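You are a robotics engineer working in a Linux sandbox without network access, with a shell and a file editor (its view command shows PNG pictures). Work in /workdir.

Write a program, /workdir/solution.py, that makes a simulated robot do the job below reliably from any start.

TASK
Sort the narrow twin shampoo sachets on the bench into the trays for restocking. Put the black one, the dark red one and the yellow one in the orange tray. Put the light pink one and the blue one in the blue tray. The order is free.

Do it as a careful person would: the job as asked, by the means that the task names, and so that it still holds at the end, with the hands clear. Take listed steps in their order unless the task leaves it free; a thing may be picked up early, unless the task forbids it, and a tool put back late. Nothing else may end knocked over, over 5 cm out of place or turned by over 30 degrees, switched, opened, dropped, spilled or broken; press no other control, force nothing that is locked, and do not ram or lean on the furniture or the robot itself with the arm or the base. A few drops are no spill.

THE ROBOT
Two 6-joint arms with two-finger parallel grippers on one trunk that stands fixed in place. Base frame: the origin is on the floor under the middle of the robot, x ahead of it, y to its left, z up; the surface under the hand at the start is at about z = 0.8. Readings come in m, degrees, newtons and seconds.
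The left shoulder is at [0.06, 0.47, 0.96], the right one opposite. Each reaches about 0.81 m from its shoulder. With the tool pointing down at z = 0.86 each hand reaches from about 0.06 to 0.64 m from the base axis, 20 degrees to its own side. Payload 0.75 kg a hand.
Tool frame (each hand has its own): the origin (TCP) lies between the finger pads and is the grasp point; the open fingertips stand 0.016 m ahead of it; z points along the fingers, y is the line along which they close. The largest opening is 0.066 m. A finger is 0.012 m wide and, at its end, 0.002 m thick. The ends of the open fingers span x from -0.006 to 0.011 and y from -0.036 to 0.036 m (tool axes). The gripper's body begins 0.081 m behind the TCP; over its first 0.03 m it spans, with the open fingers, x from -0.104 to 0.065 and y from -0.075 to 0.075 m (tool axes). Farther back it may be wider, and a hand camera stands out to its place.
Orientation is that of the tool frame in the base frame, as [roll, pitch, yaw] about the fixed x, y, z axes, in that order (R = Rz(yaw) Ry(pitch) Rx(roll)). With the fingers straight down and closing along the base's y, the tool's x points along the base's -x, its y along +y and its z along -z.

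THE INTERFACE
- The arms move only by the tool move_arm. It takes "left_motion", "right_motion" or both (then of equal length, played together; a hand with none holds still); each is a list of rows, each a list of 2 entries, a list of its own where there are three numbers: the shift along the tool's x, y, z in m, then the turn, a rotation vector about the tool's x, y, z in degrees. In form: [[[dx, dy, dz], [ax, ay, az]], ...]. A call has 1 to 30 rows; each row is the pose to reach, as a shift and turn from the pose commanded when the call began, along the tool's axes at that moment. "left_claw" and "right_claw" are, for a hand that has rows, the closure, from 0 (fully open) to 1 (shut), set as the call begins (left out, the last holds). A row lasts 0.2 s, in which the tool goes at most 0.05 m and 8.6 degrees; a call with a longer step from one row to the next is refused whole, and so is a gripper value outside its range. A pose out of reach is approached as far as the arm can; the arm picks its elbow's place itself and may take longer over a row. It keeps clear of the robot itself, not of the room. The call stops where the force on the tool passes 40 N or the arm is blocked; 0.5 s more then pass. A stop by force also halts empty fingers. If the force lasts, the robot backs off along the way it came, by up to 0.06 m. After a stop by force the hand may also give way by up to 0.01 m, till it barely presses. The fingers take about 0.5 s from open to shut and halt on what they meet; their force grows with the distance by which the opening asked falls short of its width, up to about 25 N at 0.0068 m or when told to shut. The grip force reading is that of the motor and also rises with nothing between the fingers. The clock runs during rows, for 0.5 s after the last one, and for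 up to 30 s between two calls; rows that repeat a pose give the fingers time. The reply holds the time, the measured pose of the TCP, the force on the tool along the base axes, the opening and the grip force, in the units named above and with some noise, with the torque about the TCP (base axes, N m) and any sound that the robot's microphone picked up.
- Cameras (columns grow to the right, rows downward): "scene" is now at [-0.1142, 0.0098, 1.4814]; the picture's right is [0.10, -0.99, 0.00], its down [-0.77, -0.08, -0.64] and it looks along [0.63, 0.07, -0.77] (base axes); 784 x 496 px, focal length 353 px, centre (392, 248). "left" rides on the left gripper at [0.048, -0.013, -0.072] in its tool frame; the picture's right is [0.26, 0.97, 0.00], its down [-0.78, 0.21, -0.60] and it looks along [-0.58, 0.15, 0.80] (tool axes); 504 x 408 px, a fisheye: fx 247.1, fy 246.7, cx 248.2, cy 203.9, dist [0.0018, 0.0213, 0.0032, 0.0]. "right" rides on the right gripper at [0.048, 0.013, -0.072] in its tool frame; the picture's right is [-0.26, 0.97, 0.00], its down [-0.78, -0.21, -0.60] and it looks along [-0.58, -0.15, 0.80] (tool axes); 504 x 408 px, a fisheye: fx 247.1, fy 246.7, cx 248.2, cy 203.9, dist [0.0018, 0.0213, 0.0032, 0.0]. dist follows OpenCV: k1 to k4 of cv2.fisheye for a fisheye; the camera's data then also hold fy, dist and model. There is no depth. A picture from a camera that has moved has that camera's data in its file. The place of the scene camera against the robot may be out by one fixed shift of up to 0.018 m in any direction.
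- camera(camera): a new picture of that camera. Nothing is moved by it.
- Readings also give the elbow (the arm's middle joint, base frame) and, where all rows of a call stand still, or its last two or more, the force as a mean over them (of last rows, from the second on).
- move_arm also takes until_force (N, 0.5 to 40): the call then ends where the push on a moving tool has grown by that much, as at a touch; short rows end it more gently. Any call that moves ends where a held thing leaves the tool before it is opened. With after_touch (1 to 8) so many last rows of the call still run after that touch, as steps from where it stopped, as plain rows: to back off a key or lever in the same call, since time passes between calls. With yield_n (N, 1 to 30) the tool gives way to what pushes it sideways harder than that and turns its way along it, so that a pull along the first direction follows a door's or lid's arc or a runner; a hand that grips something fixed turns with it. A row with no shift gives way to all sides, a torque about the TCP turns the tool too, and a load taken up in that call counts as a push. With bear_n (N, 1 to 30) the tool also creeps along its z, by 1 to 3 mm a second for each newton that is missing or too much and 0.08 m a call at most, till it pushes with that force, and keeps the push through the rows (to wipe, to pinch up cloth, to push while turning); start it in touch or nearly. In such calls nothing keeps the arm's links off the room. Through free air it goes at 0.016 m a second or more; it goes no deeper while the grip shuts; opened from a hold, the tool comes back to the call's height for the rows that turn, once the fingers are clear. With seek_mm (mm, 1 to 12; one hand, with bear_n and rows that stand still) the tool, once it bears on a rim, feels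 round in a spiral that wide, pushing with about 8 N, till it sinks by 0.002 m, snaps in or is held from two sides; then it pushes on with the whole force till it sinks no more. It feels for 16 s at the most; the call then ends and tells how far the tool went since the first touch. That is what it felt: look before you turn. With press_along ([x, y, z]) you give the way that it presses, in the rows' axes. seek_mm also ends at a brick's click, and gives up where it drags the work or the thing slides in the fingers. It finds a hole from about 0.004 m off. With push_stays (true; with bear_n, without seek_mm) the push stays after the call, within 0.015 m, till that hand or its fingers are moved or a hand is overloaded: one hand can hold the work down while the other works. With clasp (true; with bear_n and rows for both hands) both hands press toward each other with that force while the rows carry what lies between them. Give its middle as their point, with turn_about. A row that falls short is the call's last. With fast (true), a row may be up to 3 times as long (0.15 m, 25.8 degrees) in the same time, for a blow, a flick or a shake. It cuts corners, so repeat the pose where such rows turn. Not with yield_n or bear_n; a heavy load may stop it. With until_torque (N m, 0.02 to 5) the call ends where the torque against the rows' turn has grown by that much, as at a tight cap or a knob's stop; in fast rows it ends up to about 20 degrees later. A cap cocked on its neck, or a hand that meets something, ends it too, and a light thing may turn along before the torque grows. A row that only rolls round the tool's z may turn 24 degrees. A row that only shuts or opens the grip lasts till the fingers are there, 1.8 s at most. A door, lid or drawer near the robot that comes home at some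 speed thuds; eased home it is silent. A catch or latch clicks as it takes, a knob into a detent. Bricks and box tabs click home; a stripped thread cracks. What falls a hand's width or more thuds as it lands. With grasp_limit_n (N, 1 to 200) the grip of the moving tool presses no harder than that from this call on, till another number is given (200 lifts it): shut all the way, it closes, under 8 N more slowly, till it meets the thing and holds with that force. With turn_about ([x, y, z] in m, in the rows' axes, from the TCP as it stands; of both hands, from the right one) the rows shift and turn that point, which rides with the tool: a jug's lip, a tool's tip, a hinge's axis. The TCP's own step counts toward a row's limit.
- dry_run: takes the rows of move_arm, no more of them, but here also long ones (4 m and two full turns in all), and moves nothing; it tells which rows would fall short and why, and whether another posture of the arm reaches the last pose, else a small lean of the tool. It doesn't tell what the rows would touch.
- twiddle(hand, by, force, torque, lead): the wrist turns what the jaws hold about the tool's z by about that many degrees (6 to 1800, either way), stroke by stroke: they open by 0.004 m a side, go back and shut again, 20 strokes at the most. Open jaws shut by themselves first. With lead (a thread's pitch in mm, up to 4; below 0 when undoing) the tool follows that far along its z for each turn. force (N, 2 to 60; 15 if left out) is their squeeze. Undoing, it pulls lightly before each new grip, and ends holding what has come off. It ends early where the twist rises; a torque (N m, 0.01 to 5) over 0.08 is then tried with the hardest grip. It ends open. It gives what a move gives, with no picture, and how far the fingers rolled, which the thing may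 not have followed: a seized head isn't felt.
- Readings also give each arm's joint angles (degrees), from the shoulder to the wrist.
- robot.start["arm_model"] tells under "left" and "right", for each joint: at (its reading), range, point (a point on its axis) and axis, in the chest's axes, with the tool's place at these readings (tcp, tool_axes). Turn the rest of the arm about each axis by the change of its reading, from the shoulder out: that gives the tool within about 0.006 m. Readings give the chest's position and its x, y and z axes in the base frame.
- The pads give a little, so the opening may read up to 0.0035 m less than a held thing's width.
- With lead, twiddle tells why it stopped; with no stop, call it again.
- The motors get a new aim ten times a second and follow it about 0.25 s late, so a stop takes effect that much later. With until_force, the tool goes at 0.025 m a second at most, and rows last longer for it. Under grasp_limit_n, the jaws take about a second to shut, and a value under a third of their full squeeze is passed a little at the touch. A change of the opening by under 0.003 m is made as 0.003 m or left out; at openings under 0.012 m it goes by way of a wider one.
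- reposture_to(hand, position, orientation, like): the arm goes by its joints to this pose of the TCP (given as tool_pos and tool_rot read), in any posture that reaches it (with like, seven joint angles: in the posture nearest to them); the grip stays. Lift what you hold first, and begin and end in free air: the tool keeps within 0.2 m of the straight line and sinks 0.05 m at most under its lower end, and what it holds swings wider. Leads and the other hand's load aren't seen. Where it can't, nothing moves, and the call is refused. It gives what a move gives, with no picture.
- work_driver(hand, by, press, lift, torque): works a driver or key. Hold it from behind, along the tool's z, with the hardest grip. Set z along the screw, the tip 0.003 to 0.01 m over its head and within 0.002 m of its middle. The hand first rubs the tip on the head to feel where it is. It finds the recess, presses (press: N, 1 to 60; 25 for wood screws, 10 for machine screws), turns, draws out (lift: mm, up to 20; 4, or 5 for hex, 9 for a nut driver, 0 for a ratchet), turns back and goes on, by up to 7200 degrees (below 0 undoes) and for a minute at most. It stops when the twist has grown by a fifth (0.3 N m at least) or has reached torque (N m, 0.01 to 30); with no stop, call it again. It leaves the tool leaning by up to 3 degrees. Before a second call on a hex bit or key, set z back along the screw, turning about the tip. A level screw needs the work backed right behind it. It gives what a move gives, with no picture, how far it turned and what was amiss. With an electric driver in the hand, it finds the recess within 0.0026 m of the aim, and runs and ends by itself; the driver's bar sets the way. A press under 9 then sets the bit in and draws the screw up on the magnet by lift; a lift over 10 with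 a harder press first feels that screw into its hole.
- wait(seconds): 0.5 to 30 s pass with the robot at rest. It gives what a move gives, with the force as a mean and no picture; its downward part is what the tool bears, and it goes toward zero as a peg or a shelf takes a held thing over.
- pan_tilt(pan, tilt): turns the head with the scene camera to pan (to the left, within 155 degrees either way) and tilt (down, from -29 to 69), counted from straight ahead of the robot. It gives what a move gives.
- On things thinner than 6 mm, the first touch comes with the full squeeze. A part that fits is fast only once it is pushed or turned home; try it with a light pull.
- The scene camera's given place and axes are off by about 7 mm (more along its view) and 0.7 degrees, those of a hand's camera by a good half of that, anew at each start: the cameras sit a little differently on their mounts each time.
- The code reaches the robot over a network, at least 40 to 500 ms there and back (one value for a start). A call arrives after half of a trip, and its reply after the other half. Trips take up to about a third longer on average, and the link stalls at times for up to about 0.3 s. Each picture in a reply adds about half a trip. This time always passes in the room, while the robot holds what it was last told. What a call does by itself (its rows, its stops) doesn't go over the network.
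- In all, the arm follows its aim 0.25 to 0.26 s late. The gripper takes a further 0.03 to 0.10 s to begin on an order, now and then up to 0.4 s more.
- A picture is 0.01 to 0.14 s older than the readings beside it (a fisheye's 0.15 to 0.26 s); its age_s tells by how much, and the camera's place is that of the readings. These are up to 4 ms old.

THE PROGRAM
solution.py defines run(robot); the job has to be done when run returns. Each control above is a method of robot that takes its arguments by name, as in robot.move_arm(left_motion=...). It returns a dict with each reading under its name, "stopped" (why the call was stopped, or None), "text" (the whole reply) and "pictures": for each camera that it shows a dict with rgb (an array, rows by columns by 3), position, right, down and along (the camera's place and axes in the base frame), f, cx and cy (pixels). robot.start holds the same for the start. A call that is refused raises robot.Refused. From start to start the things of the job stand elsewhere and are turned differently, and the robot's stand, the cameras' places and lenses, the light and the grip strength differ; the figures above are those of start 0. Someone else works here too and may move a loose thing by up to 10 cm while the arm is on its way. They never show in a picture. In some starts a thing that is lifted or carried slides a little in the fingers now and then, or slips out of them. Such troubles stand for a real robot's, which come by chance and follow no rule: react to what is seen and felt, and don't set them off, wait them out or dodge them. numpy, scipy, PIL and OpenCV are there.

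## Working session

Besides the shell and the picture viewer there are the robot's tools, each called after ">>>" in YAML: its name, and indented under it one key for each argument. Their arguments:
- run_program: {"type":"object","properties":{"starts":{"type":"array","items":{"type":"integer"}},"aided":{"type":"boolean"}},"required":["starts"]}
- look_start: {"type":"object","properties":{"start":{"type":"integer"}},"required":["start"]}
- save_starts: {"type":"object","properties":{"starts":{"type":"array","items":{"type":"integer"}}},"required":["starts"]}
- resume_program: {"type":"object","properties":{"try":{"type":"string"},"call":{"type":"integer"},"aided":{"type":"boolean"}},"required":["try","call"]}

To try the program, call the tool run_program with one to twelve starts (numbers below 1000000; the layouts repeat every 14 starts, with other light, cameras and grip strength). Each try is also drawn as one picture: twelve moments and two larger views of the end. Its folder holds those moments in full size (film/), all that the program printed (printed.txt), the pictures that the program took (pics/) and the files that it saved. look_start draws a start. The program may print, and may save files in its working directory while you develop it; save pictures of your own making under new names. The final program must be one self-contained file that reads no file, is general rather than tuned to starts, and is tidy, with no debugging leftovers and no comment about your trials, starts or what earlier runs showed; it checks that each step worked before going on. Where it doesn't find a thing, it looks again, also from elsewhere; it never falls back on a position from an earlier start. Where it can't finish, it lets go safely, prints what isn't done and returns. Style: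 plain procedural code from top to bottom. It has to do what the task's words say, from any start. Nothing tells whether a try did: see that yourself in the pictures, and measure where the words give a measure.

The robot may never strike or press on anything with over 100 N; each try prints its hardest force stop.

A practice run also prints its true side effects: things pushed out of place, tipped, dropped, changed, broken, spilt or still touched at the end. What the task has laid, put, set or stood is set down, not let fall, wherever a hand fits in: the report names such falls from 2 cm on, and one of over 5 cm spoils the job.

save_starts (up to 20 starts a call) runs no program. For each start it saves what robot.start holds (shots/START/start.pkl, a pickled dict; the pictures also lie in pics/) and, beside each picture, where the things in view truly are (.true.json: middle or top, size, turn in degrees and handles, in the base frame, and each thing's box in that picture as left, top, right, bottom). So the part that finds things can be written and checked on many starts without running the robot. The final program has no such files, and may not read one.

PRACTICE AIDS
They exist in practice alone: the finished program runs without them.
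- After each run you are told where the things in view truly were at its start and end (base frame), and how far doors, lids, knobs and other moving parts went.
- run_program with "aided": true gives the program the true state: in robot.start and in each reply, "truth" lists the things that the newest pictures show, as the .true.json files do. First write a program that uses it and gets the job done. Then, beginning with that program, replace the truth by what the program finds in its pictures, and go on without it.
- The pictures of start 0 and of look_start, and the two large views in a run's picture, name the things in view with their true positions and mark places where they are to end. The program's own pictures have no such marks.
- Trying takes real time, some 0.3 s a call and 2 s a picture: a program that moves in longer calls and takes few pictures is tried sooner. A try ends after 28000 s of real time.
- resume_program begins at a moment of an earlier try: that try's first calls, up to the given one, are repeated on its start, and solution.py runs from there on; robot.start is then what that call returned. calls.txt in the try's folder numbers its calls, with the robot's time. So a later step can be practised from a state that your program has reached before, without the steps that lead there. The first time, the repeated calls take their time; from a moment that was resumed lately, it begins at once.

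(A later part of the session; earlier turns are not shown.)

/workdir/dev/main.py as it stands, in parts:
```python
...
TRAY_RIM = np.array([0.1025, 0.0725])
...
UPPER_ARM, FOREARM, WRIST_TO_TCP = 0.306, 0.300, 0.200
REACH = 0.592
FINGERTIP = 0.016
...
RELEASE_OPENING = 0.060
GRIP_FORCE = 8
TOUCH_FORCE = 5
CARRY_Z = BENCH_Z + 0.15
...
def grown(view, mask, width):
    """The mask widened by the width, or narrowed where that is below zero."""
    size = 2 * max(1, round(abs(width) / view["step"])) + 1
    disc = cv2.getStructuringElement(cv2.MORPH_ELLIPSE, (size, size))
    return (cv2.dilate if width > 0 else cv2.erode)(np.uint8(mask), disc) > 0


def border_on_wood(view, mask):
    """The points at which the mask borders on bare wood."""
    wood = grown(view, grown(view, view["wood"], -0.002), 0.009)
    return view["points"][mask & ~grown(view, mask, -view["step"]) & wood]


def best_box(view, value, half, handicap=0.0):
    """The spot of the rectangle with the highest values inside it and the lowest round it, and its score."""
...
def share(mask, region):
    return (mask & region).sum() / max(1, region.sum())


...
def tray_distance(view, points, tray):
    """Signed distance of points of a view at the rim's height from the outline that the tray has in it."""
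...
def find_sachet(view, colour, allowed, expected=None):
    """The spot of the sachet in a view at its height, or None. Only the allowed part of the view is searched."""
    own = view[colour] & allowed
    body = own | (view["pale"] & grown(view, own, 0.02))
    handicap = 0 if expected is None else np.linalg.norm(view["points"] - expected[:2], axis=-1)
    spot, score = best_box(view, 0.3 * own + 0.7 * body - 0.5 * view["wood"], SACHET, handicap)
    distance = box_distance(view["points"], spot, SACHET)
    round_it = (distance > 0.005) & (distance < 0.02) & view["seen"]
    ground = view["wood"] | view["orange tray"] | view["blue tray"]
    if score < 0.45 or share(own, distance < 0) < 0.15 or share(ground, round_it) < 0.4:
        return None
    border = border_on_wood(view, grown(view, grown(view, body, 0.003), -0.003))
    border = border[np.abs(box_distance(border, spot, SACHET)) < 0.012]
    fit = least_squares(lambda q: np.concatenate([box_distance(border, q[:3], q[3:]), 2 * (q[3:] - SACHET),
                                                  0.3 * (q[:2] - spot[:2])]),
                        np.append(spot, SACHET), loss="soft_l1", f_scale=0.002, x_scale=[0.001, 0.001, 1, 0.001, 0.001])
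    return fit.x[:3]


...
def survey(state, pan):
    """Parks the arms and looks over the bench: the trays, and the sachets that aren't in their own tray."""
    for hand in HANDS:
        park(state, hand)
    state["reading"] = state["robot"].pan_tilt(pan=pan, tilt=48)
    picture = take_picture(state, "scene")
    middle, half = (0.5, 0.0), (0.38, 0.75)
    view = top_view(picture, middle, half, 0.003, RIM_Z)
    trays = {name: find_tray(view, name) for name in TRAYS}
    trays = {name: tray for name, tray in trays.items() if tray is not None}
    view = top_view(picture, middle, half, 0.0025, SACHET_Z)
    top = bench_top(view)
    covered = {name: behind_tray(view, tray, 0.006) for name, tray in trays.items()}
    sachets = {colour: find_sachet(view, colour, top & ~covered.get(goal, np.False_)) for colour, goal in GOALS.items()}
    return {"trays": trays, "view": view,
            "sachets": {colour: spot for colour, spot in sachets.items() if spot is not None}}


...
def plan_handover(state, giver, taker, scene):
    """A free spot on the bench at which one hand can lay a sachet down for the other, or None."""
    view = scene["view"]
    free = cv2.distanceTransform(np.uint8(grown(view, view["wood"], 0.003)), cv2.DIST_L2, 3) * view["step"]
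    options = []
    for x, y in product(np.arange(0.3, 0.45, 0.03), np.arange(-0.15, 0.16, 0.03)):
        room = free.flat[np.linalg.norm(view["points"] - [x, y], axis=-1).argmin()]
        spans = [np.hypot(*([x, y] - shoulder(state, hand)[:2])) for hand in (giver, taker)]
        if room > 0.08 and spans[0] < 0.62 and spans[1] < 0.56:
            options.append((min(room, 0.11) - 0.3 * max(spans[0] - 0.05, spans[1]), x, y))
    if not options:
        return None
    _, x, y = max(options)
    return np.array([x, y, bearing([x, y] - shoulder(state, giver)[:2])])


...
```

>>> run_program:
  starts: [0]
  aided: true

```text
start 0: the program ran to its end; ended at 229 s after 154 calls; force stops 3, the hardest at 57 N; side effects: none; picture: runs/007_start0/film.png
truly, at the start (base frame, m): shampoo twin sachet middle [0.281, -0.04, 0.808], turned 95.0 degrees; softener tray middle [0.579, -0.046, 0.83], turned 3.0 degrees; shampoo twin sachet middle [0.325, 0.374, 0.809], turned 107.0 degrees; orange powder tray middle [0.605, 0.175, 0.83], turned 97.0 degrees; shampoo twin sachet middle [0.263, -0.227, 0.808], turned 80.0 degrees; shampoo twin sachet middle [0.346, 0.211, 0.809], turned 93.0 degrees; shampoo twin sachet middle [0.546, 0.472, 0.808], turned -23.0 degrees
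truly, at the end (base frame, m): shampoo twin sachet middle [0.281, -0.04, 0.808], turned 95.0 degrees; softener tray middle [0.579, -0.046, 0.83], turned 3.0 degrees; shampoo twin sachet middle [0.325, 0.374, 0.809], turned 107.0 degrees; orange powder tray middle [0.605, 0.175, 0.83], turned 97.0 degrees; shampoo twin sachet middle [0.263, -0.227, 0.808], turned 80.0 degrees; shampoo twin sachet middle [0.346, 0.211, 0.809], turned 93.0 degrees; shampoo twin sachet middle [0.546, 0.472, 0.808], turned -23.0 degrees; kitchen scale tare button middle [0.514, -0.34, 0.819], slid to -0.0 (shut 0.0, open 0.002); split sachet middle [0.575, -0.455, 0.807], turned -86.0 degrees; kitchen scale middle [0.6, -0.285, 0.809], turned -90.0 degrees; right bench drawer middle [0.407, -0.673, 0.664], slid to 0.0 (shut 0.0, open 0.33); split sachet middle [0.755, -0.43, 0.807], turned -98.0 degrees
truly, parts that move: kitchen scale tare button slides from 0 (shut) to 2 (open) mm: -0 at the start, -0 to -0 on the way, -0 at the end; right bench drawer slides from 0 (shut) to 330 (open) mm: 0 at the start, 0 to 0 on the way, 0 at the end
 [7.2, 7.0, 17.8]
  plain [ 0.4189 -0.117   0.819 ] [10.9, 11.5, 24.5]
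  plain [ 0.4189 -0.1172  0.8192] [14.7, 13.7, 32.7]
===== right (0.33, -0.38)
from [ 0.34   -0.3808  0.841 ] 180.7
{'bear_n': 2} 2 181.7 [0.3401, -0.3811, 0.84] [-179.8, -0.6, 180.0] [-12.4, -3.0, 0.2] 0.0659 0.1 None | stops so far: 2, the hardest at 57 N
{'bear_n': 2} 2 182.7 [0.3401, -0.3814, 0.8388] [-179.8, -0.8, 180.0] [-8.7, -1.8, 3.9] 0.0659 0.2 None | stops so far: 2, the hardest at 57 N
{'right_claw': 1.0, 'grasp_limit_n': 15} 1 185.7 [0.3411, -0.381, 0.8385] [-179.9, -0.7, -179.9] [-8.9, -1.8, 0.0] 0.0 4.8 None | stops so far: 2, the hardest at 57 N
  lifted 0.0 5.4
{'right_claw': 0.0} 1 190.1 [0.3406, -0.3806, 0.8811] [-179.8, -0.3, 179.9] [1.9, 1.2, 1.2] 0.0659 0.0 None | stops so far: 2, the hardest at 57 N
from [ 0.3443 -0.3808  0.8423] 194.2
{'bear_n': 1} 8 196.4 [0.3454, -0.3798, 0.8401] [180.0, -0.3, 179.7] [-6.3, -2.2, 4.0] 0.0659 0.2 None | stops so far: 2, the hardest at 57 N
{'bear_n': 1} 8 198.6 [0.3464, -0.3797, 0.8372] [-179.9, -0.3, 179.7] [-4.6, -2.1, 5.8] 0.0659 0.2 None | stops so far: 2, the hardest at 57 N
{'right_claw': 1.0, 'grasp_limit_n': 200} 1 199.8 [0.3478, -0.3793, 0.8372] [180.0, 0.2, 179.6] [-2.0, -0.7, 4.9] 0.0 19.6 None | stops so far: 2, the hardest at 57 N
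  lifted 0.0 19.1
{'right_claw': 0.0} 1 203.6 [0.3473, -0.3795, 0.8806] [-179.6, 0.3, 179.7] [0.5, 0.0, 1.1] 0.0659 0.1 None | stops so far: 2, the hardest at 57 N
from [ 0.3397 -0.3808  0.8418] 206.8
{'bear_n': 4} 8 209.0 [0.3434, -0.3797, 0.8316] [-179.7, -0.3, 179.8] [0.4, 1.6, 6.5] 0.0659 0.1 None | stops so far: 2, the hardest at 57 N
{'bear_n': 4} 8 211.2 [0.3447, -0.3793, 0.8185] [-179.7, -0.2, 179.8] [3.4, 2.4, 5.9] 0.0659 0.1 None | stops so far: 2, the hardest at 57 N
{'right_claw': 1.0, 'grasp_limit_n': 10} 1 215.0 [0.3424, -0.3805, 0.8166] [-179.6, -0.3, 179.9] [4.5, 1.4, 4.0] 0.0 3.9 None | stops so far: 2, the hardest at 57 N
  lifted 0.0 3.9
{'right_claw': 0.0} 1 219.0 [0.3436, -0.3804, 0.8806] [-179.5, -0.3, 179.8] [1.2, -0.4, 1.0] 0.0659 0.1 None | stops so far: 2, the hardest at 57 N
  plain [ 0.3488 -0.3787  0.8163] [1.9, 1.0, 20.5]
  plain [ 0.3488 -0.3789  0.8163] [0.1, -1.0, 33.1]
   STOP 151 stopped in row 2 (right hand): the force on the tool passed its limit at 49 N (the readings are from after the stop); the commanded pose is now the measured one
  plain [ 0.3485 -0.3789  0.8164] [0.0, -1.6, 5.1]
  plain [ 0.3486 -0.3789  0.8165] [-8.5, -2.4, 13.8]
real 228 cpu 1
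```

```bash
cd /workdir/runs; cat $(ls -d 007* | head -1)/printed.txt | cut -c1-260
```

```text
===== left (0.42, 0.3)
from [0.43   0.3007 0.8443] 11.6
{'bear_n': 2} 2 12.6 [0.4301, 0.3011, 0.8434] [179.7, -0.3, 180.0] [-12.4, 3.8, 1.1] 0.0659 0.0 None | 
{'bear_n': 2} 2 13.6 [0.4304, 0.3008, 0.8418] [179.7, -0.4, 180.0] [-9.1, 3.0, 3.6] 0.0659 0.0 None | 
{'left_claw': 1.0, 'grasp_limit_n': 15} 1 16.4 [0.4318, 0.3006, 0.841] [179.9, -0.2, 179.9] [-7.9, 2.4, 2.3] 0.0 0.0 None | 
  lifted 0.0 0.0
{'left_claw': 0.0} 1 19.7 [0.4322, 0.3009, 0.8801] [179.9, -0.2, 179.9] [2.5, -0.1, -7.6] 0.0657 0.0 None | 
from [0.4303 0.3004 0.841 ] 22.9
{'bear_n': 1} 8 25.1 [0.4308, 0.3004, 0.8388] [179.8, -0.2, 179.9] [-6.2, 1.2, 4.8] 0.0657 0.0 None | 
{'bear_n': 1} 8 27.3 [0.4323, 0.3001, 0.8349] [179.9, -0.1, 179.9] [-3.1, 0.3, 5.3] 0.0657 0.2 None | 
{'left_claw': 1.0, 'grasp_limit_n': 200} 1 28.5 [0.4319, 0.3002, 0.8337] [179.8, -0.3, 179.9] [-4.2, 1.2, 3.2] 0.0 19.6 None | 
  lifted 0.0 19.7
{'left_claw': 0.0} 1 31.9 [0.4324, 0.3006, 0.8801] [179.8, -0.3, -180.0] [-0.9, 0.1, -8.1] 0.0657 0.1 None | 
from [0.4303 0.2998 0.8409] 35.1
{'bear_n': 4} 8 37.3 [0.4344, 0.2984, 0.8274] [180.0, -0.3, 179.9] [2.2, -1.8, 5.4] 0.0657 0.1 None | 
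{'bear_n': 4} 8 39.5 [0.4349, 0.2979, 0.8186] [-179.9, -0.1, 179.5] [-1.3, 0.0, 13.7] 0.0652 0.1 None | 
{'left_claw': 1.0, 'grasp_limit_n': 10} 1 44.3 [0.4348, 0.2917, 0.8172] [-179.1, 0.3, 179.8] [-2.6, -3.9, 5.8] 0.0 1.6 None | 
  lifted 0.0 0.1
{'left_claw': 0.0} 1 47.9 [0.4355, 0.2936, 0.8811] [-179.4, 0.3, 179.5] [0.4, 1.7, -8.4] 0.0659 0.1 None | 
  plain [0.4356 0.2992 0.8187] [-10.9, 3.1, 20.4]
  plain [0.4361 0.2988 0.8182] [-10.5, 5.0, 38.0]
   STOP 35 stopped in row 2 (left hand): the force on the tool passed its limit at 57 N (the readings are from after the stop); the commanded pose is now the measured one
  plain [0.4358 0.2996 0.8186] [-4.6, 2.8, 3.0]
  plain [0.4363 0.2988 0.8185] [-6.3, 4.1, 13.3]
===== left (0.28, 0.1)
from [0.2952 0.1007 0.8452] 64.7
{'bear_n': 2} 2 65.7 [0.2958, 0.1001, 0.8451] [-180.0, -0.1, 179.5] [-4.8, 6.6, 2.8] 0.0659 0.0 None | stops so far: 1, the hardest at 57 N
{'bear_n': 2} 2 66.7 [0.2963, 0.0996, 0.8429] [-180.0, -0.1, 179.5] [-4.4, 7.8, 4.1] 0.0659 0.1 None | stops so far: 1, the hardest at 57 N
{'left_claw': 1.0, 'grasp_limit_n': 15} 1 69.5 [0.297, 0.0992, 0.8415] [-179.9, 0.1, 179.6] [-3.1, 4.9, 3.2] 0.0 5.4 None | stops so far: 1, the hardest at 57 N
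  lifted 0.0 5.2
{'left_claw': 0.0} 1 72.9 [0.2974, 0.0989, 0.8825] [-179.7, 0.2, 179.7] [2.3, -1.5, -6.1] 0.0659 0.0 None | stops so far: 1, the hardest at 57 N
from [0.2908 0.1018 0.8414] 76.1
{'bear_n': 1} 8 78.2 [0.2917, 0.101, 0.8383] [179.6, -0.3, 180.0] [-2.7, 4.0, 3.5] 0.0659 0.2 None | stops so far: 1, the hardest at 57 N
{'bear_n': 1} 8 80.4 [0.292, 0.1004, 0.8339] [179.6, -0.3, 180.0] [-1.2, 0.1, 4.6] 0.0659 0.1 None | stops so far: 1, the hardest at 57 N
{'left_claw': 1.0, 'grasp_limit_n': 200} 1 81.6 [0.2925, 0.1007, 0.8337] [179.6, -0.1, 179.9] [-1.7, 1.9, 4.5] 0.0 19.6 None | stops so far: 1, the hardest at 57 N
  lifted 0.0 19.4
{'left_claw': 0.0} 1 85.0 [0.2931, 0.1012, 0.881] [179.5, -0.1, -179.9] [-0.8, 1.1, -8.6] 0.0657 0.3 None | stops so far: 1, the hardest at 57 N
from [0.2944 0.0996 0.8399] 89.2
{'bear_n': 4} 8 91.4 [0.2973, 0.0967, 0.8242] [-179.8, 0.1, 179.9] [0.8, -0.9, 4.9] 0.0657 0.0 None | stops so far: 1, the hardest at 57 N
{'bear_n': 4} 8 93.6 [0.2976, 0.0961, 0.8193] [-179.5, 0.2, 179.8] [-2.3, 1.7, 8.3] 0.065 0.1 None | stops so far: 1, the hardest at 57 N
{'left_claw': 1.0, 'grasp_limit_n': 10} 1 98.2 [0.2974, 0.0951, 0.8192] [-179.2, 0.4, -179.7] [1.4, -1.7, 7.0] 0.0 19.3 None | stops so far: 1, the hardest at 57 N
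  lifted 0.0 19.5
{'left_claw': 0.0} 1 101.8 [0.2987, 0.0948, 0.8814] [-179.2, 0.4, -179.9] [2.5, -1.2, -7.9] 0.0659 0.0 None | stops so far: 1, the hardest at 57 N
  plain [0.2982 0.0948 0.8192] [2.5, -5.2, 16.1]
  plain [0.2984 0.0947 0.8194] [3.7, -8.7, 25.4]
  plain [0.2983 0.0951 0.8194] [0.7, -6.3, 30.1]
   STOP 76 stopped in row 2 (left hand): the force on the tool passed its limit at 44 N (the readings are from after the stop); the commanded pose is now the measured one
  plain [0.298  0.0948 0.8195] [-1.7, 3.9, -0.5]
===== right (0.4, -0.12)
from [ 0.4149 -0.1205  0.8447] 124.1
{'bear_n': 2} 2 125.3 [0.416, -0.1195, 0.844] [-179.8, 0.0, 179.9] [-7.5, -6.7, 2.0] 0.0659 0.0 None | stops so far: 2, the hardest at 57 N
{'bear_n': 2} 2 126.3 [0.4154, -0.12, 0.8402] [-179.5, -0.3, 179.9] [-12.2, -11.4, 2.0] 0.0659 0.0 None | stops so far: 2, the hardest at 57 N
{'right_claw': 1.0, 'grasp_limit_n': 15} 1 129.3 [0.4166, -0.1191, 0.8399] [-179.9, -0.2, -180.0] [-11.9, -10.6, -0.6] 0.0 4.5 None | stops so far: 2, the hardest at 57 N
  lifted 0.0 5.7
{'right_claw': 0.0} 1 133.5 [0.4156, -0.1199, 0.8809] [-179.9, -0.4, 179.9] [-5.7, -4.9, -2.3] 0.0659 0.0 None | stops so far: 2, the hardest at 57 N
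from [ 0.4124 -0.1203  0.853 ] 136.7
{'bear_n': 1} 8 138.9 [0.4131, -0.1205, 0.8495] [179.4, 0.4, -179.5] [-6.9, -5.9, 2.5] 0.0659 0.1 None | stops so far: 2, the hardest at 57 N
{'bear_n': 1} 8 141.1 [0.4144, -0.1194, 0.844] [179.3, 0.5, -179.5] [-4.2, -2.0, 3.5] 0.0659 0.0 None | stops so far: 2, the hardest at 57 N
{'right_claw': 1.0, 'grasp_limit_n': 200} 1 142.3 [0.4144, -0.1195, 0.8437] [179.3, 0.5, -179.5] [-4.2, -3.7, 3.1] 0.0 19.8 None | stops so far: 2, the hardest at 57 N
  lifted 0.0 20.1
{'right_claw': 0.0} 1 146.5 [0.4141, -0.1185, 0.8798] [179.2, 0.1, -179.6] [-2.1, -1.8, -1.1] 0.0659 0.0 None | stops so far: 2, the hardest at 57 N
from [ 0.4146 -0.1199  0.8516] 150.7
{'bear_n': 4} 8 152.9 [0.4184, -0.1167, 0.8321] [179.6, 0.4, -179.9] [4.5, 3.3, 5.1] 0.0659 0.0 None | stops so far: 2, the hardest at 57 N
{'bear_n': 4} 8 155.1 [0.4186, -0.1165, 0.8187] [179.6, 0.5, 180.0] [2.1, 4.2, 13.2] 0.0659 0.1 None | stops so far: 2, the hardest at 57 N
{'right_claw': 1.0, 'grasp_limit_n': 10} 1 160.7 [0.4215, -0.1243, 0.8184] [-179.8, 0.5, 179.9] [-0.4, -4.8, 13.4] 0.0 11.0 None | stops so far: 2, the hardest at 57 N
  lifted 0.0 10.3
{'right_claw': 0.0} 1 165.1 [0.419, -0.1208, 0.8796] [-179.9, 0.0, -180.0] [-1.1, -1.8, -0.7] 0.0659 0.1 None | stops so far: 2, the hardest at 57 N
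  plain [ 0.4189 -0.1169  0.8191] [-2.1, -1.1, 7.3]
  plain [ 0.419 -0.117  0.819] [7.2, 7.0, 17.8]
  plain [ 0.4189 -0.117   0.819 ] [10.9, 11.5, 24.5]
  plain [ 0.4189 -0.1172  0.8192] [14.7, 13.7, 32.7]
===== right (0.33, -0.38)
from [ 0.34   -0.3808  0.841 ] 180.7
{'bear_n': 2} 2 181.7 [0.3401, -0.3811, 0.84] [-179.8, -0.6, 180.0] [-12.4, -3.0, 0.2] 0.0659 0.1 None | stops so far: 2, the hardest at 57 N
{'bear_n': 2} 2 182.7 [0.3401, -0.3814, 0.8388] [-179.8, -0.8, 180.0] [-8.7, -1.8, 3.9] 0.0659 0.2 None | stops so far: 2, the hardest at 57 N
{'right_claw': 1.0, 'grasp_limit_n': 15} 1 185.7 [0.3411, -0.381, 0.8385] [-179.9, -0.7, -179.9] [-8.9, -1.8, 0.0] 0.0 4.8 None | stops so far: 2, the hardest at 57 N
  lifted 0.0 5.4
{'right_claw': 0.0} 1 190.1 [0.3406, -0.3806, 0.8811] [-179.8, -0.3, 179.9] [1.9, 1.2, 1.2] 0.0659 0.0 None | stops so far: 2, the hardest at 57 N
from [ 0.3443 -0.3808  0.8423] 194.2
{'bear_n': 1} 8 196.4 [0.3454, -0.3798, 0.8401] [180.0, -0.3, 179.7] [-6.3, -2.2, 4.0] 0.0659 0.2 None | stops so far: 2, the hardest at 57 N
{'bear_n': 1} 8 198.6 [0.3464, -0.3797, 0.8372] [-179.9, -0.3, 179.7] [-4.6, -2.1, 5.8] 0.0659 0.2 None | stops so far: 2, the hardest at 57 N
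{'right_claw': 1.0, 'grasp_limit_n': 200} 1 199.8 [0.3478, -0.3793, 0.8372] [180.0, 0.2, 179.6] [-2.0, -0.7, 4.9] 0.0 19.6 None | stops so far: 2, the hardest at 57 N
  lifted 0.0 19.1
{'right_claw': 0.0} 1 203.6 [0.3473, -0.3795, 0.8806] [-179.6, 0.3, 179.7] [0.5, 0.0, 1.1] 0.0659 0.1 None | stops so far: 2, the hardest at 57 N
from [ 0.3397 -0.3808  0.8418] 206.8
{'bear_n': 4} 8 209.0 [0.3434, -0.3797, 0.8316] [-179.7, -0.3, 179.8] [0.4, 1.6, 6.5] 0.0659 0.1 None | stops so far: 2, the hardest at 57 N
{'bear_n': 4} 8 211.2 [0.3447, -0.3793, 0.8185] [-179.7, -0.2, 179.8] [3.4, 2.4, 5.9] 0.0659 0.1 None | stops so far: 2, the hardest at 57 N
{'right_claw': 1.0, 'grasp_limit_n': 10} 1 215.0 [0.3424, -0.3805, 0.8166] [-179.6, -0.3, 179.9] [4.5, 1.4, 4.0] 0.0 3.9 None | stops so far: 2, the hardest at 57 N
  lifted 0.0 3.9
{'right_claw': 0.0} 1 219.0 [0.3436, -0.3804, 0.8806] [-179.5, -0.3, 179.8] [1.2, -0.4, 1.0] 0.0659 0.1 None | stops so far: 2, the hardest at 57 N
  plain [ 0.3488 -0.3787  0.8163] [1.9, 1.0, 20.5]
  plain [ 0.3488 -0.3789  0.8163] [0.1, -1.0, 33.1]
   STOP 151 stopped in row 2 (right hand): the force on the tool passed its limit at 49 N (the readings are from after the stop); the commanded pose is now the measured one
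  plain [ 0.3485 -0.3789  0.8164] [0.0, -1.6, 5.1]
  plain [ 0.3486 -0.3789  0.8165] [-8.5, -2.4, 13.8]
real 228 cpu 1
```

```bash
cd /workdir/dev; cp main.py main_v1.py; python3 - <<'E'
import re
s=open('main.py').read()
def rep(a,b,n=1):
    global s
    assert s.count(a)>=1,a
    s=s.replace(a,b) if n==0 else s.replace(a,b,n)
def func(name,new):
    global s
    m=re.search(r'^def %s\(.*?(?=^\n\n|\Z)'%name,s,re.S|re.M); assert m,name
    s=s[:m.start()]+new.strip('\n')+'\n'+s[m.end():]
rep("REACH = 0.592","REACH = 0.586")
rep("GRIP_FORCE = 8\nTOUCH_FORCE = 5","GRIP_FORCE = 12\nTOUCH_FORCE = 4")
func('border_on_wood','''
def border_on_wood(view, mask):
    """The points at which the mask borders on bare wood, midway through the blurred seam between the two."""
    to_mask, to_wood = distance_from(view, mask), distance_from(view, grown(view, view["wood"], -0.002))
    body = to_mask < to_wood - 0.002
    return view["points"][body & ~grown(view, body, -view["step"]) & (to_mask + to_wood < 0.022)]
''')
rep('def border_on_wood(','''def distance_from(view, mask):
    return cv2.distanceTransform(np.uint8(~mask), cv2.DIST_L2, 5) * view["step"]


def border_on_wood(''')
rep('''    if score < 0.45 or share(own, distance < 0) < 0.15 or share(ground, round_it) < 0.4:
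        return None''','''    if score < 0.45 or share(own, distance < 0) < 0.15:
        return None
    if share(ground, round_it) < 0.4 or share(view[colour], round_it) > 0.25:
        return None''')
rep('middle, half = (0.5, 0.0), (0.38, 0.75)','middle, half = (0.48, 0.0), (0.42, 0.75)')
rep('''    free = cv2.distanceTransform(np.uint8(grown(view, view["wood"], 0.003)), cv2.DIST_L2, 3) * view["step"]''','''    free = distance_from(view, ~grown(view, view["wood"], 0.003))''')
open('main.py','w').write(s)
E
python3 t9.py
```

```text
0  blue   -1  -10  -0 | bluy   20  -12   0 | dard   -4   -7   1 | oray   19   -9   1 | ligk   -0  -12  -1 | blak  ---MISS---- | yelw    3   -8  -0 | 2.7
0  blue    3   -7  -0 | bluy   26  -10   1 | dard    0   -3   2 | oray   26   -7   1 | ligk    2  -10  -1 | blak    2   -3   2 | yelw   10   -2   1 | 2.7
0  blue   -5  -11   0 | bluy   11  -12   1 | dard  -10  -11   1 | oray    6  -10   4 | ligk   -5  -12  -0 | blak   -7   -8   2 | yelw   -5  -14   0 | 2.6
1  blue   21   19   1 | bluy   30   21  -0 | dard   20   23  -0 | oray   37   20   1 | ligk   18   14  -1 | blak  ---MISS---- | yelw   19   23   0 | 2.3
1  blue   16   23   0 | bluy   24   25  -1 | dard   15   27  -0 | oray   32   24   0 | ligk   13   19  -1 | blak   15   24   0 | yelw   15   28   1 | 2.3
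1  blue   24   13   1 | bluy   33   17  -1 | dard   22   17   0 | oray   40   15   1 | ligk   22    8  -1 | blak  ---MISS---- | yelw   21   17   0 | 2.2
2  blue   17  -23  -1 | bluy   35  -31  -1 | dard   20  -11  -0 | oray  ---MISS---- | ligk   20  -27  -0 | blak   27  -20   1 | yelw   28    1   5 | 2.1
2  blue   21  -27  -1 | bluy   40  -30  -6 | dard   24  -14  -1 | oray  ---MISS---- | ligk   24  -32  -1 | blak   31  -25   1 | yelw   35   -2   2 | 2.3
2  blue   14  -19  -1 | bluy   29  -20  -5 | dard   16   -8  -0 | oray   39  -17   1 | ligk   17  -21  -1 | blak   23  -15   2 | yelw   22    0   3 | 2.8
3  blue   10   -9  -0 | bluy   18  -11  -2 | dard   10  -11  -0 | oray   13  -14   0 | ligk   10  -10   1 | blak   12  -10   1 | yelw   10   -6   1 | 2.8
3  blue   12   -9   0 | bluy   21  -12  -2 | dard   13  -11   1 | oray   16  -14  -0 | ligk   13  -11   1 | blak   16  -10   1 | yelw   12   -6   1 | 2.5
3  blue    8   -8  -0 | bluy   15  -12  -1 | dard    7  -11   0 | oray   11  -13   0 | ligk    8   -9   1 | blak  ---MISS---- | yelw    7   -6   1 | 2.6
4  blue   23    8   1 | bluy   35    3  -2 | dard   20   14   0 | oray   23    6  -0 | ligk   17    9   1 | blak  ---MISS---- | yelw   19   17   2 | 2.4
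4  blue   22   12   1 | bluy   37   14   1 | dard   19   18   1 | oray   20   13  -4 | ligk   15   13   1 | blak    7   11  -1 | yelw   19   20   2 | 2.5
4  blue   22    5   1 | bluy   35   -0  -0 | dard   17   10   0 | oray   17   14   0 | ligk   17    6   1 | blak    8    6  -0 | yelw   16   13   2 | 2.4
5  blue   16  -12  -0 | bluy   29  -15  -0 | dard   20   -4   1 | oray   23  -13   4 | ligk   12  -12  -1 | blak  ---MISS---- | yelw   15  -12   0 | 2.2
5  blue   21   -7  -1 | bluy   38  -11   0 | dard   26   -1   1 | oray   28  -11   4 | ligk   18   -8  -0 | blak   23   -3   0 | yelw   20   -5   0 | 2.3
5  blue   10  -15  -1 | bluy   18  -17   0 | dard   14  -16   0 | oray   15  -16   3 | ligk    6  -14  -0 | blak  ---MISS---- | yelw    7  -18   0 | 2.3
6  blue   -0   -5   1 | bluy   13   -9   3 | dard    5    1  -0 | oray    5    1   5 | ligk   -1   -6   0 | blak  ---MISS---- | yelw    4    3   1 | 2.3
6  blue   -2   -6   1 | bluy    9   -9   2 | dard    3   -2   0 | oray    4    3   0 | ligk   -3   -7   1 | blak    3   -2   1 | yelw    1   -1   2 | 2.6
6  blue    2   -4   1 | bluy   17   -9   1 | dard    7    3  -0 | oray    8   -1  -5 | ligk    2   -6   1 | blak  ---MISS---- | yelw    7    5   1 | 2.5
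7  blue   -5    1   1 | bluy    3    2   0 | dard   -8    5   1 | oray    5    6  -1 | ligk   -9   -1  -1 | blak  -11    2   2 | yelw   -7   10   2 | 2.3
7  blue   -7   -4   1 | bluy    1   -6   1 | dard  -10   -1   1 | oray   -7   -4   4 | ligk  -11   -8  -1 | blak  -12   -5   1 | yelw  -11    3   2 | 2.2
7  blue   -1    6   1 | bluy   10    9  -1 | dard   -4   11   0 | oray    1   14   0 | ligk   -6    3  -1 | blak   -7    7   1 | yelw   -2   16   2 | 2.3
8  blue   10  -18  -0 | bluy   31  -25   1 | dard   10  -13   1 | oray   22  -11  -5 | ligk   11  -20  -1 | blak    9  -15   1 | yelw   21  -12   2 | 2.2
8  blue   12  -14   0 | bluy   31  -20   3 | dard   12   -8   1 | oray   31   -5  -1 | ligk   13  -15  -1 | blak   12  -11   1 | yelw   25   -6   1 | 2.5
8  blue    5  -22   0 | bluy   27  -27   3 | dard    4  -18   1 | oray   23  -23   1 | ligk    7  -24  -1 | blak    5  -19   2 | yelw   14  -18   1 | 2.6
9  blue    3   -5   0 | bluy   15   -0  -1 | dard   -4    5   0 | oray   11    7  -0 | ligk   -0   -6  -1 | blak  -11   -2   0 | yelw   -3    6   1 | 2.6
9  blue    3   -6  -0 | bluy   15   -2  -1 | dard   -3    4   0 | oray   11   -6  -0 | ligk    0   -7  -1 | blak  -10   -3   0 | yelw   -3    5   1 | 2.3
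9  blue    2   -4   0 | bluy   15    1  -1 | dard   -4    6   0 | oray    5   -1   4 | ligk    0   -6  -0 | blak  -10   -0   1 | yelw   -4    7   1 | 2.3
10  blue  -10   16  -1 | bluy  -10   17  -0 | dard  -13   17   1 | oray  -11   15   1 | ligk  -15   21   0 | blak  ---MISS---- | yelw   -9   23  -0 | 2.3
10  blue  -16   14  -0 | bluy  -18   15  -0 | dard  -20   11   0 | oray  -19   11  -0 | ligk  -20   20   0 | blak  -18   15   0 | yelw  -17   17  -0 | 2.2
10  blue   -4   18  -0 | bluy   -0   20  -0 | dard   -7   20   0 | oray   -2   17   2 | ligk   -8   21   0 | blak  ---MISS---- | yelw   -1   28   1 | 2.4
11  blue   10   -5   0 | bluy   23   -6  -1 | dard   14    1  -1 | oray   19   -4  -5 | ligk    9   -5   0 | blak  ---MISS---- | yelw   15   -5   1 | 2.5
11  blue   10   -6   0 | bluy   24   -7  -1 | dard   13   -0  -1 | oray   24   -8   3 | ligk    8   -7   0 | blak   13   -4  -1 | yelw   16   -6   1 | 2.5
11  blue   11   -3   0 | bluy   22  -14  -1 | dard   14    2  -1 | oray   24   -2  -3 | ligk    9   -4   0 | blak  ---MISS---- | yelw   16   -3   0 | 2.3
```

```bash
cd /workdir/dev; cat > ed.py <<'E'
import re
class Ed:
    def __init__(s,f='main.py'): s.f=f; s.s=open(f).read()
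    def rep(s,a,b):
        assert s.s.count(a)==1,(s.s.count(a),a)
        s.s=s.s.replace(a,b)
    def _m(s,name):
        m=re.search(r'^def %s\(.*?(?=^\n\n|\Z)'%name,s.s,re.S|re.M); assert m,name
        return m
    def func(s,name,new):
        m=s._m(name); s.s=s.s[:m.start()]+new.strip('\n')+'\n'+s.s[m.end():]
    def before(s,name,new):
        m=s._m(name); s.s=s.s[:m.start()]+new.strip('\n')+'\n\n\n'+s.s[m.start():]
    def drop(s,name):
        m=s._m(name); s.s=s.s[:m.start()]+s.s[m.end()+2:]
    def save(s): open(s.f,'w').write(s.s)
E
python3 - <<'E'
from ed import Ed
e=Ed()
e.func('find_tray','''
def find_tray(view, name, expected=None):
    """The spot of the tray in a view at the rim's height, or None."""
    handicap = 0 if expected is None else 0.3 * np.linalg.norm(view["points"] - expected[:2], axis=-1)
    rough, _ = best_box(view, 1.0 * view[name] - 0.5 * view["wood"], TRAY_RIM, handicap)
    border = border_on_wood(view, view[name])
    fits = []
    for start in [rough, rough + [0, 0, 90]] + ([] if expected is None else [expected]):
        near = border[np.abs(tray_distance(view, border, start)) < 0.05]
        if len(near) * view["step"] < 0.1:
            continue
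        fit = np.append(start, 0.0)  # the spot, and how far blur has widened the outline
        for scale in (0.01, 0.003):
            fit = least_squares(lambda q: np.concatenate([tray_distance(view, near, q) - q[3],
                                                          0.2 * (q[:2] - start[:2]), np.full(9, q[3])]),
                                fit, loss="cauchy", f_scale=scale, x_scale=[0.001, 0.001, 1, 0.001]).x
        distance = tray_distance(view, view["points"][::2, ::2], fit) - fit[3]
        own, wood = view[name][::2, ::2], view["wood"][::2, ::2]
        inside, outside = distance < -0.006, (distance > 0.008) & (distance < 0.04)
        wrong = (wood & inside).sum() + (own & outside).sum()
        right = (own & inside).sum()
        if abs(fit[3]) < 0.012 and right * (2 * view["step"]) ** 2 > 0.003 and wrong < 0.1 * right:
            misfit = np.minimum(np.abs(tray_distance(view, border, fit) - fit[3]), 0.008).sum()
            fits.append((misfit, fit[:3]))
    return min(fits, key=lambda fit: fit[0])[1] if fits else None
''')
e.rep('''    own = view[colour] & allowed
''','''    too_wide = grown(view, grown(view, view[colour], -0.036), 0.04)
    own = view[colour] & allowed & ~too_wide
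''')
e.save()
E
python3 t9.py
```

```text
0  blue   -1  -10  -0 | bluy   16   -8  -0 | dard   -4   -7   1 | oray   13   -4   0 | ligk   -0  -12  -1 | blak  ---MISS---- | yelw    3   -8  -0 | 2.3
0  blue    3   -7  -0 | bluy   22   -6   0 | dard    0   -3   2 | oray   20   -1   0 | ligk    2  -10  -1 | blak    2   -3   2 | yelw   10   -2   1 | 2.3
0  blue   -5  -11   0 | bluy    9   -9  -0 | dard  -10  -11   1 | oray    5   -7   1 | ligk   -5  -12  -0 | blak  ---MISS---- | yelw   -5  -14   0 | 2.2
1  blue   21   19   1 | bluy   28   18  -1 | dard   20   23  -0 | oray   31   23   0 | ligk   18   14  -1 | blak   19   21   0 | yelw   19   23   0 | 2.3
1  blue   16   23   0 | bluy   21   22  -1 | dard   15   27  -0 | oray   26   27   0 | ligk   13   19  -1 | blak   15   24   0 | yelw   15   28   1 | 2.5
1  blue   24   13   1 | bluy   31   13  -1 | dard   22   17   0 | oray   34   18   1 | ligk   22    8  -1 | blak   22   15   0 | yelw   21   17   0 | 2.6
2  blue   17  -23  -1 | bluy   44  -26  -1 | dard   20  -11  -0 | oray   38  -13   0 | ligk   20  -27  -0 | blak   27  -20   1 | yelw   28    1   5 | 2.7
2  blue   21  -27  -1 | bluy   50  -32  -1 | dard   24  -14  -1 | oray   45  -16   0 | ligk   24  -32  -1 | blak   31  -25   1 | yelw   35   -2   2 | 2.3
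2  blue   14  -19  -1 | bluy   38  -21  -1 | dard   16   -8  -0 | oray   32   -9   0 | ligk   17  -21  -1 | blak   23  -15   2 | yelw   22    0   3 | 2.3
3  blue   10   -9  -0 | bluy   17  -11  -1 | dard   10  -11  -0 | oray   18   -9  -0 | ligk   10  -10   1 | blak   12  -10   1 | yelw   10   -6   1 | 2.3
3  blue   12   -9   0 | bluy   20  -11  -1 | dard   13  -11   1 | oray   21   -8  -0 | ligk   13  -11   1 | blak   16  -10   1 | yelw   12   -6   1 | 2.3
3  blue    8   -8  -0 | bluy   14  -10  -0 | dard    7  -11   0 | oray   16   -8  -0 | ligk    8   -9   1 | blak   10  -10   1 | yelw    7   -6   1 | 2.5
4  blue   23    8   1 | bluy   36    7   0 | dard   20   14   0 | oray   28   14   0 | ligk   17    9   1 | blak   11    8   1 | yelw   19   17   2 | 2.5
4  blue   22   12   1 | bluy   33   11   0 | dard   19   18   1 | oray   28   17   1 | ligk   15   13   1 | blak   10   12  -0 | yelw   19   20   2 | 2.6
4  blue   22    5   1 | bluy   35    4   0 | dard   17   10   0 | oray   26   11   0 | ligk   17    6   1 | blak    9    6   0 | yelw   16   13   2 | 2.6
5  blue   16  -12  -0 | bluy   27  -13  -0 | dard   20   -4   1 | oray   25  -11   0 | ligk   12  -12  -1 | blak  ---MISS---- | yelw   15  -12   0 | 2.2
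5  blue   21   -7  -1 | bluy   35  -10  -0 | dard   26   -1   1 | oray   31   -6   1 | ligk   18   -8  -0 | blak   23   -3   0 | yelw   20   -5   0 | 2.4
5  blue   10  -15  -1 | bluy   17  -16  -0 | dard   14  -16   0 | oray   14  -15  -0 | ligk    6  -14  -0 | blak  ---MISS---- | yelw    7  -18   0 | 2.4
6  blue   -0   -5   1 | bluy   14   -6   1 | dard    5    1  -0 | oray   14   -3  -0 | ligk   -1   -6   0 | blak    6   -1   1 | yelw    4    3   1 | 2.3
6  blue   -2   -6   1 | bluy   10   -7   1 | dard    3   -2   0 | oray   12   -5  -0 | ligk   -3   -7   1 | blak    3   -2   1 | yelw    1   -1   2 | 2.5
6  blue    2   -4   1 | bluy   19   -4   1 | dard    7    3  -0 | oray   17   -0  -0 | ligk    2   -6   1 | blak    9    1   2 | yelw    7    5   1 | 2.6
7  blue   -5    1   1 | bluy    2   -1   0 | dard   -8    5   1 | oray   -0    2   0 | ligk   -9   -1  -1 | blak  -10    1   1 | yelw   -7   10   2 | 2.6
7  blue   -7   -4   1 | bluy   -0   -8   1 | dard  -10   -1   1 | oray   -3   -3   0 | ligk  -11   -8  -1 | blak  -12   -5   1 | yelw  -11    3   2 | 2.5
7  blue   -1    6   1 | bluy    7    4   0 | dard   -4   11   0 | oray    5    8   0 | ligk   -6    3  -1 | blak   -7    7   1 | yelw   -2   16   2 | 2.4
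8  blue   10  -18  -0 | bluy   27  -22  -0 | dard   10  -13   1 | oray   24  -15  -0 | ligk   11  -20  -1 | blak    9  -15   1 | yelw   21  -12   2 | 2.3
8  blue   12  -14   0 | bluy   28  -18  -1 | dard   12   -8   1 | oray   27  -11  -0 | ligk   13  -15  -1 | blak   12  -11   1 | yelw   25   -6   1 | 2.3
8  blue    5  -22   0 | bluy   22  -24  -0 | dard    4  -18   1 | oray   19  -19   0 | ligk    7  -24  -1 | blak    5  -19   2 | yelw   14  -18   1 | 2.4
9  blue    3   -5   0 | bluy   11   -5  -1 | dard   -4    5   0 | oray    6    1  -0 | ligk   -0   -6  -1 | blak   -9   -2   0 | yelw   -3    6   1 | 2.4
9  blue    3   -6  -0 | bluy   11   -6  -1 | dard   -3    4   0 | oray    6   -0  -0 | ligk    0   -7  -1 | blak   -8   -3   0 | yelw   -3    5   1 | 2.5
9  blue    2   -4   0 | bluy   11   -3  -1 | dard   -4    6   0 | oray    6    2  -0 | ligk    0   -6  -0 | blak  -11   -1   1 | yelw   -4    7   1 | 2.6
10  blue  -10   16  -1 | bluy  -11   17  -0 | dard  -13   17   1 | oray   -8   18  -0 | ligk  -15   21   0 | blak  -11   18   0 | yelw   -9   23  -0 | 2.5
10  blue  -16   14  -0 | bluy  -19   15  -0 | dard  -20   11   0 | oray  -17   14  -0 | ligk  -20   20   0 | blak  -18   15   0 | yelw  -17   17  -0 | 2.2
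10  blue   -4   18  -0 | bluy   -2   18  -0 | dard   -7   20   0 | oray    2   21  -1 | ligk   -8   21   0 | blak   -4   21   0 | yelw   -1   28   1 | 2.2
11  blue   10   -5   0 | bluy   19  -10  -1 | dard   14    1  -1 | oray   20   -5  -0 | ligk    9   -5   0 | blak   13   -3  -1 | yelw   15   -5   1 | 2.4
11  blue   10   -6   0 | bluy   19  -11  -1 | dard   13   -0  -1 | oray   20   -7  -0 | ligk    8   -7   0 | blak   13   -4  -1 | yelw   16   -6   1 | 2.3
11  blue   11   -3   0 | bluy   19   -8  -1 | dard   14    2  -1 | oray   21   -3  -0 | ligk    9   -4   0 | blak   13   -2  -1 | yelw   16   -3   0 | 2.5
```

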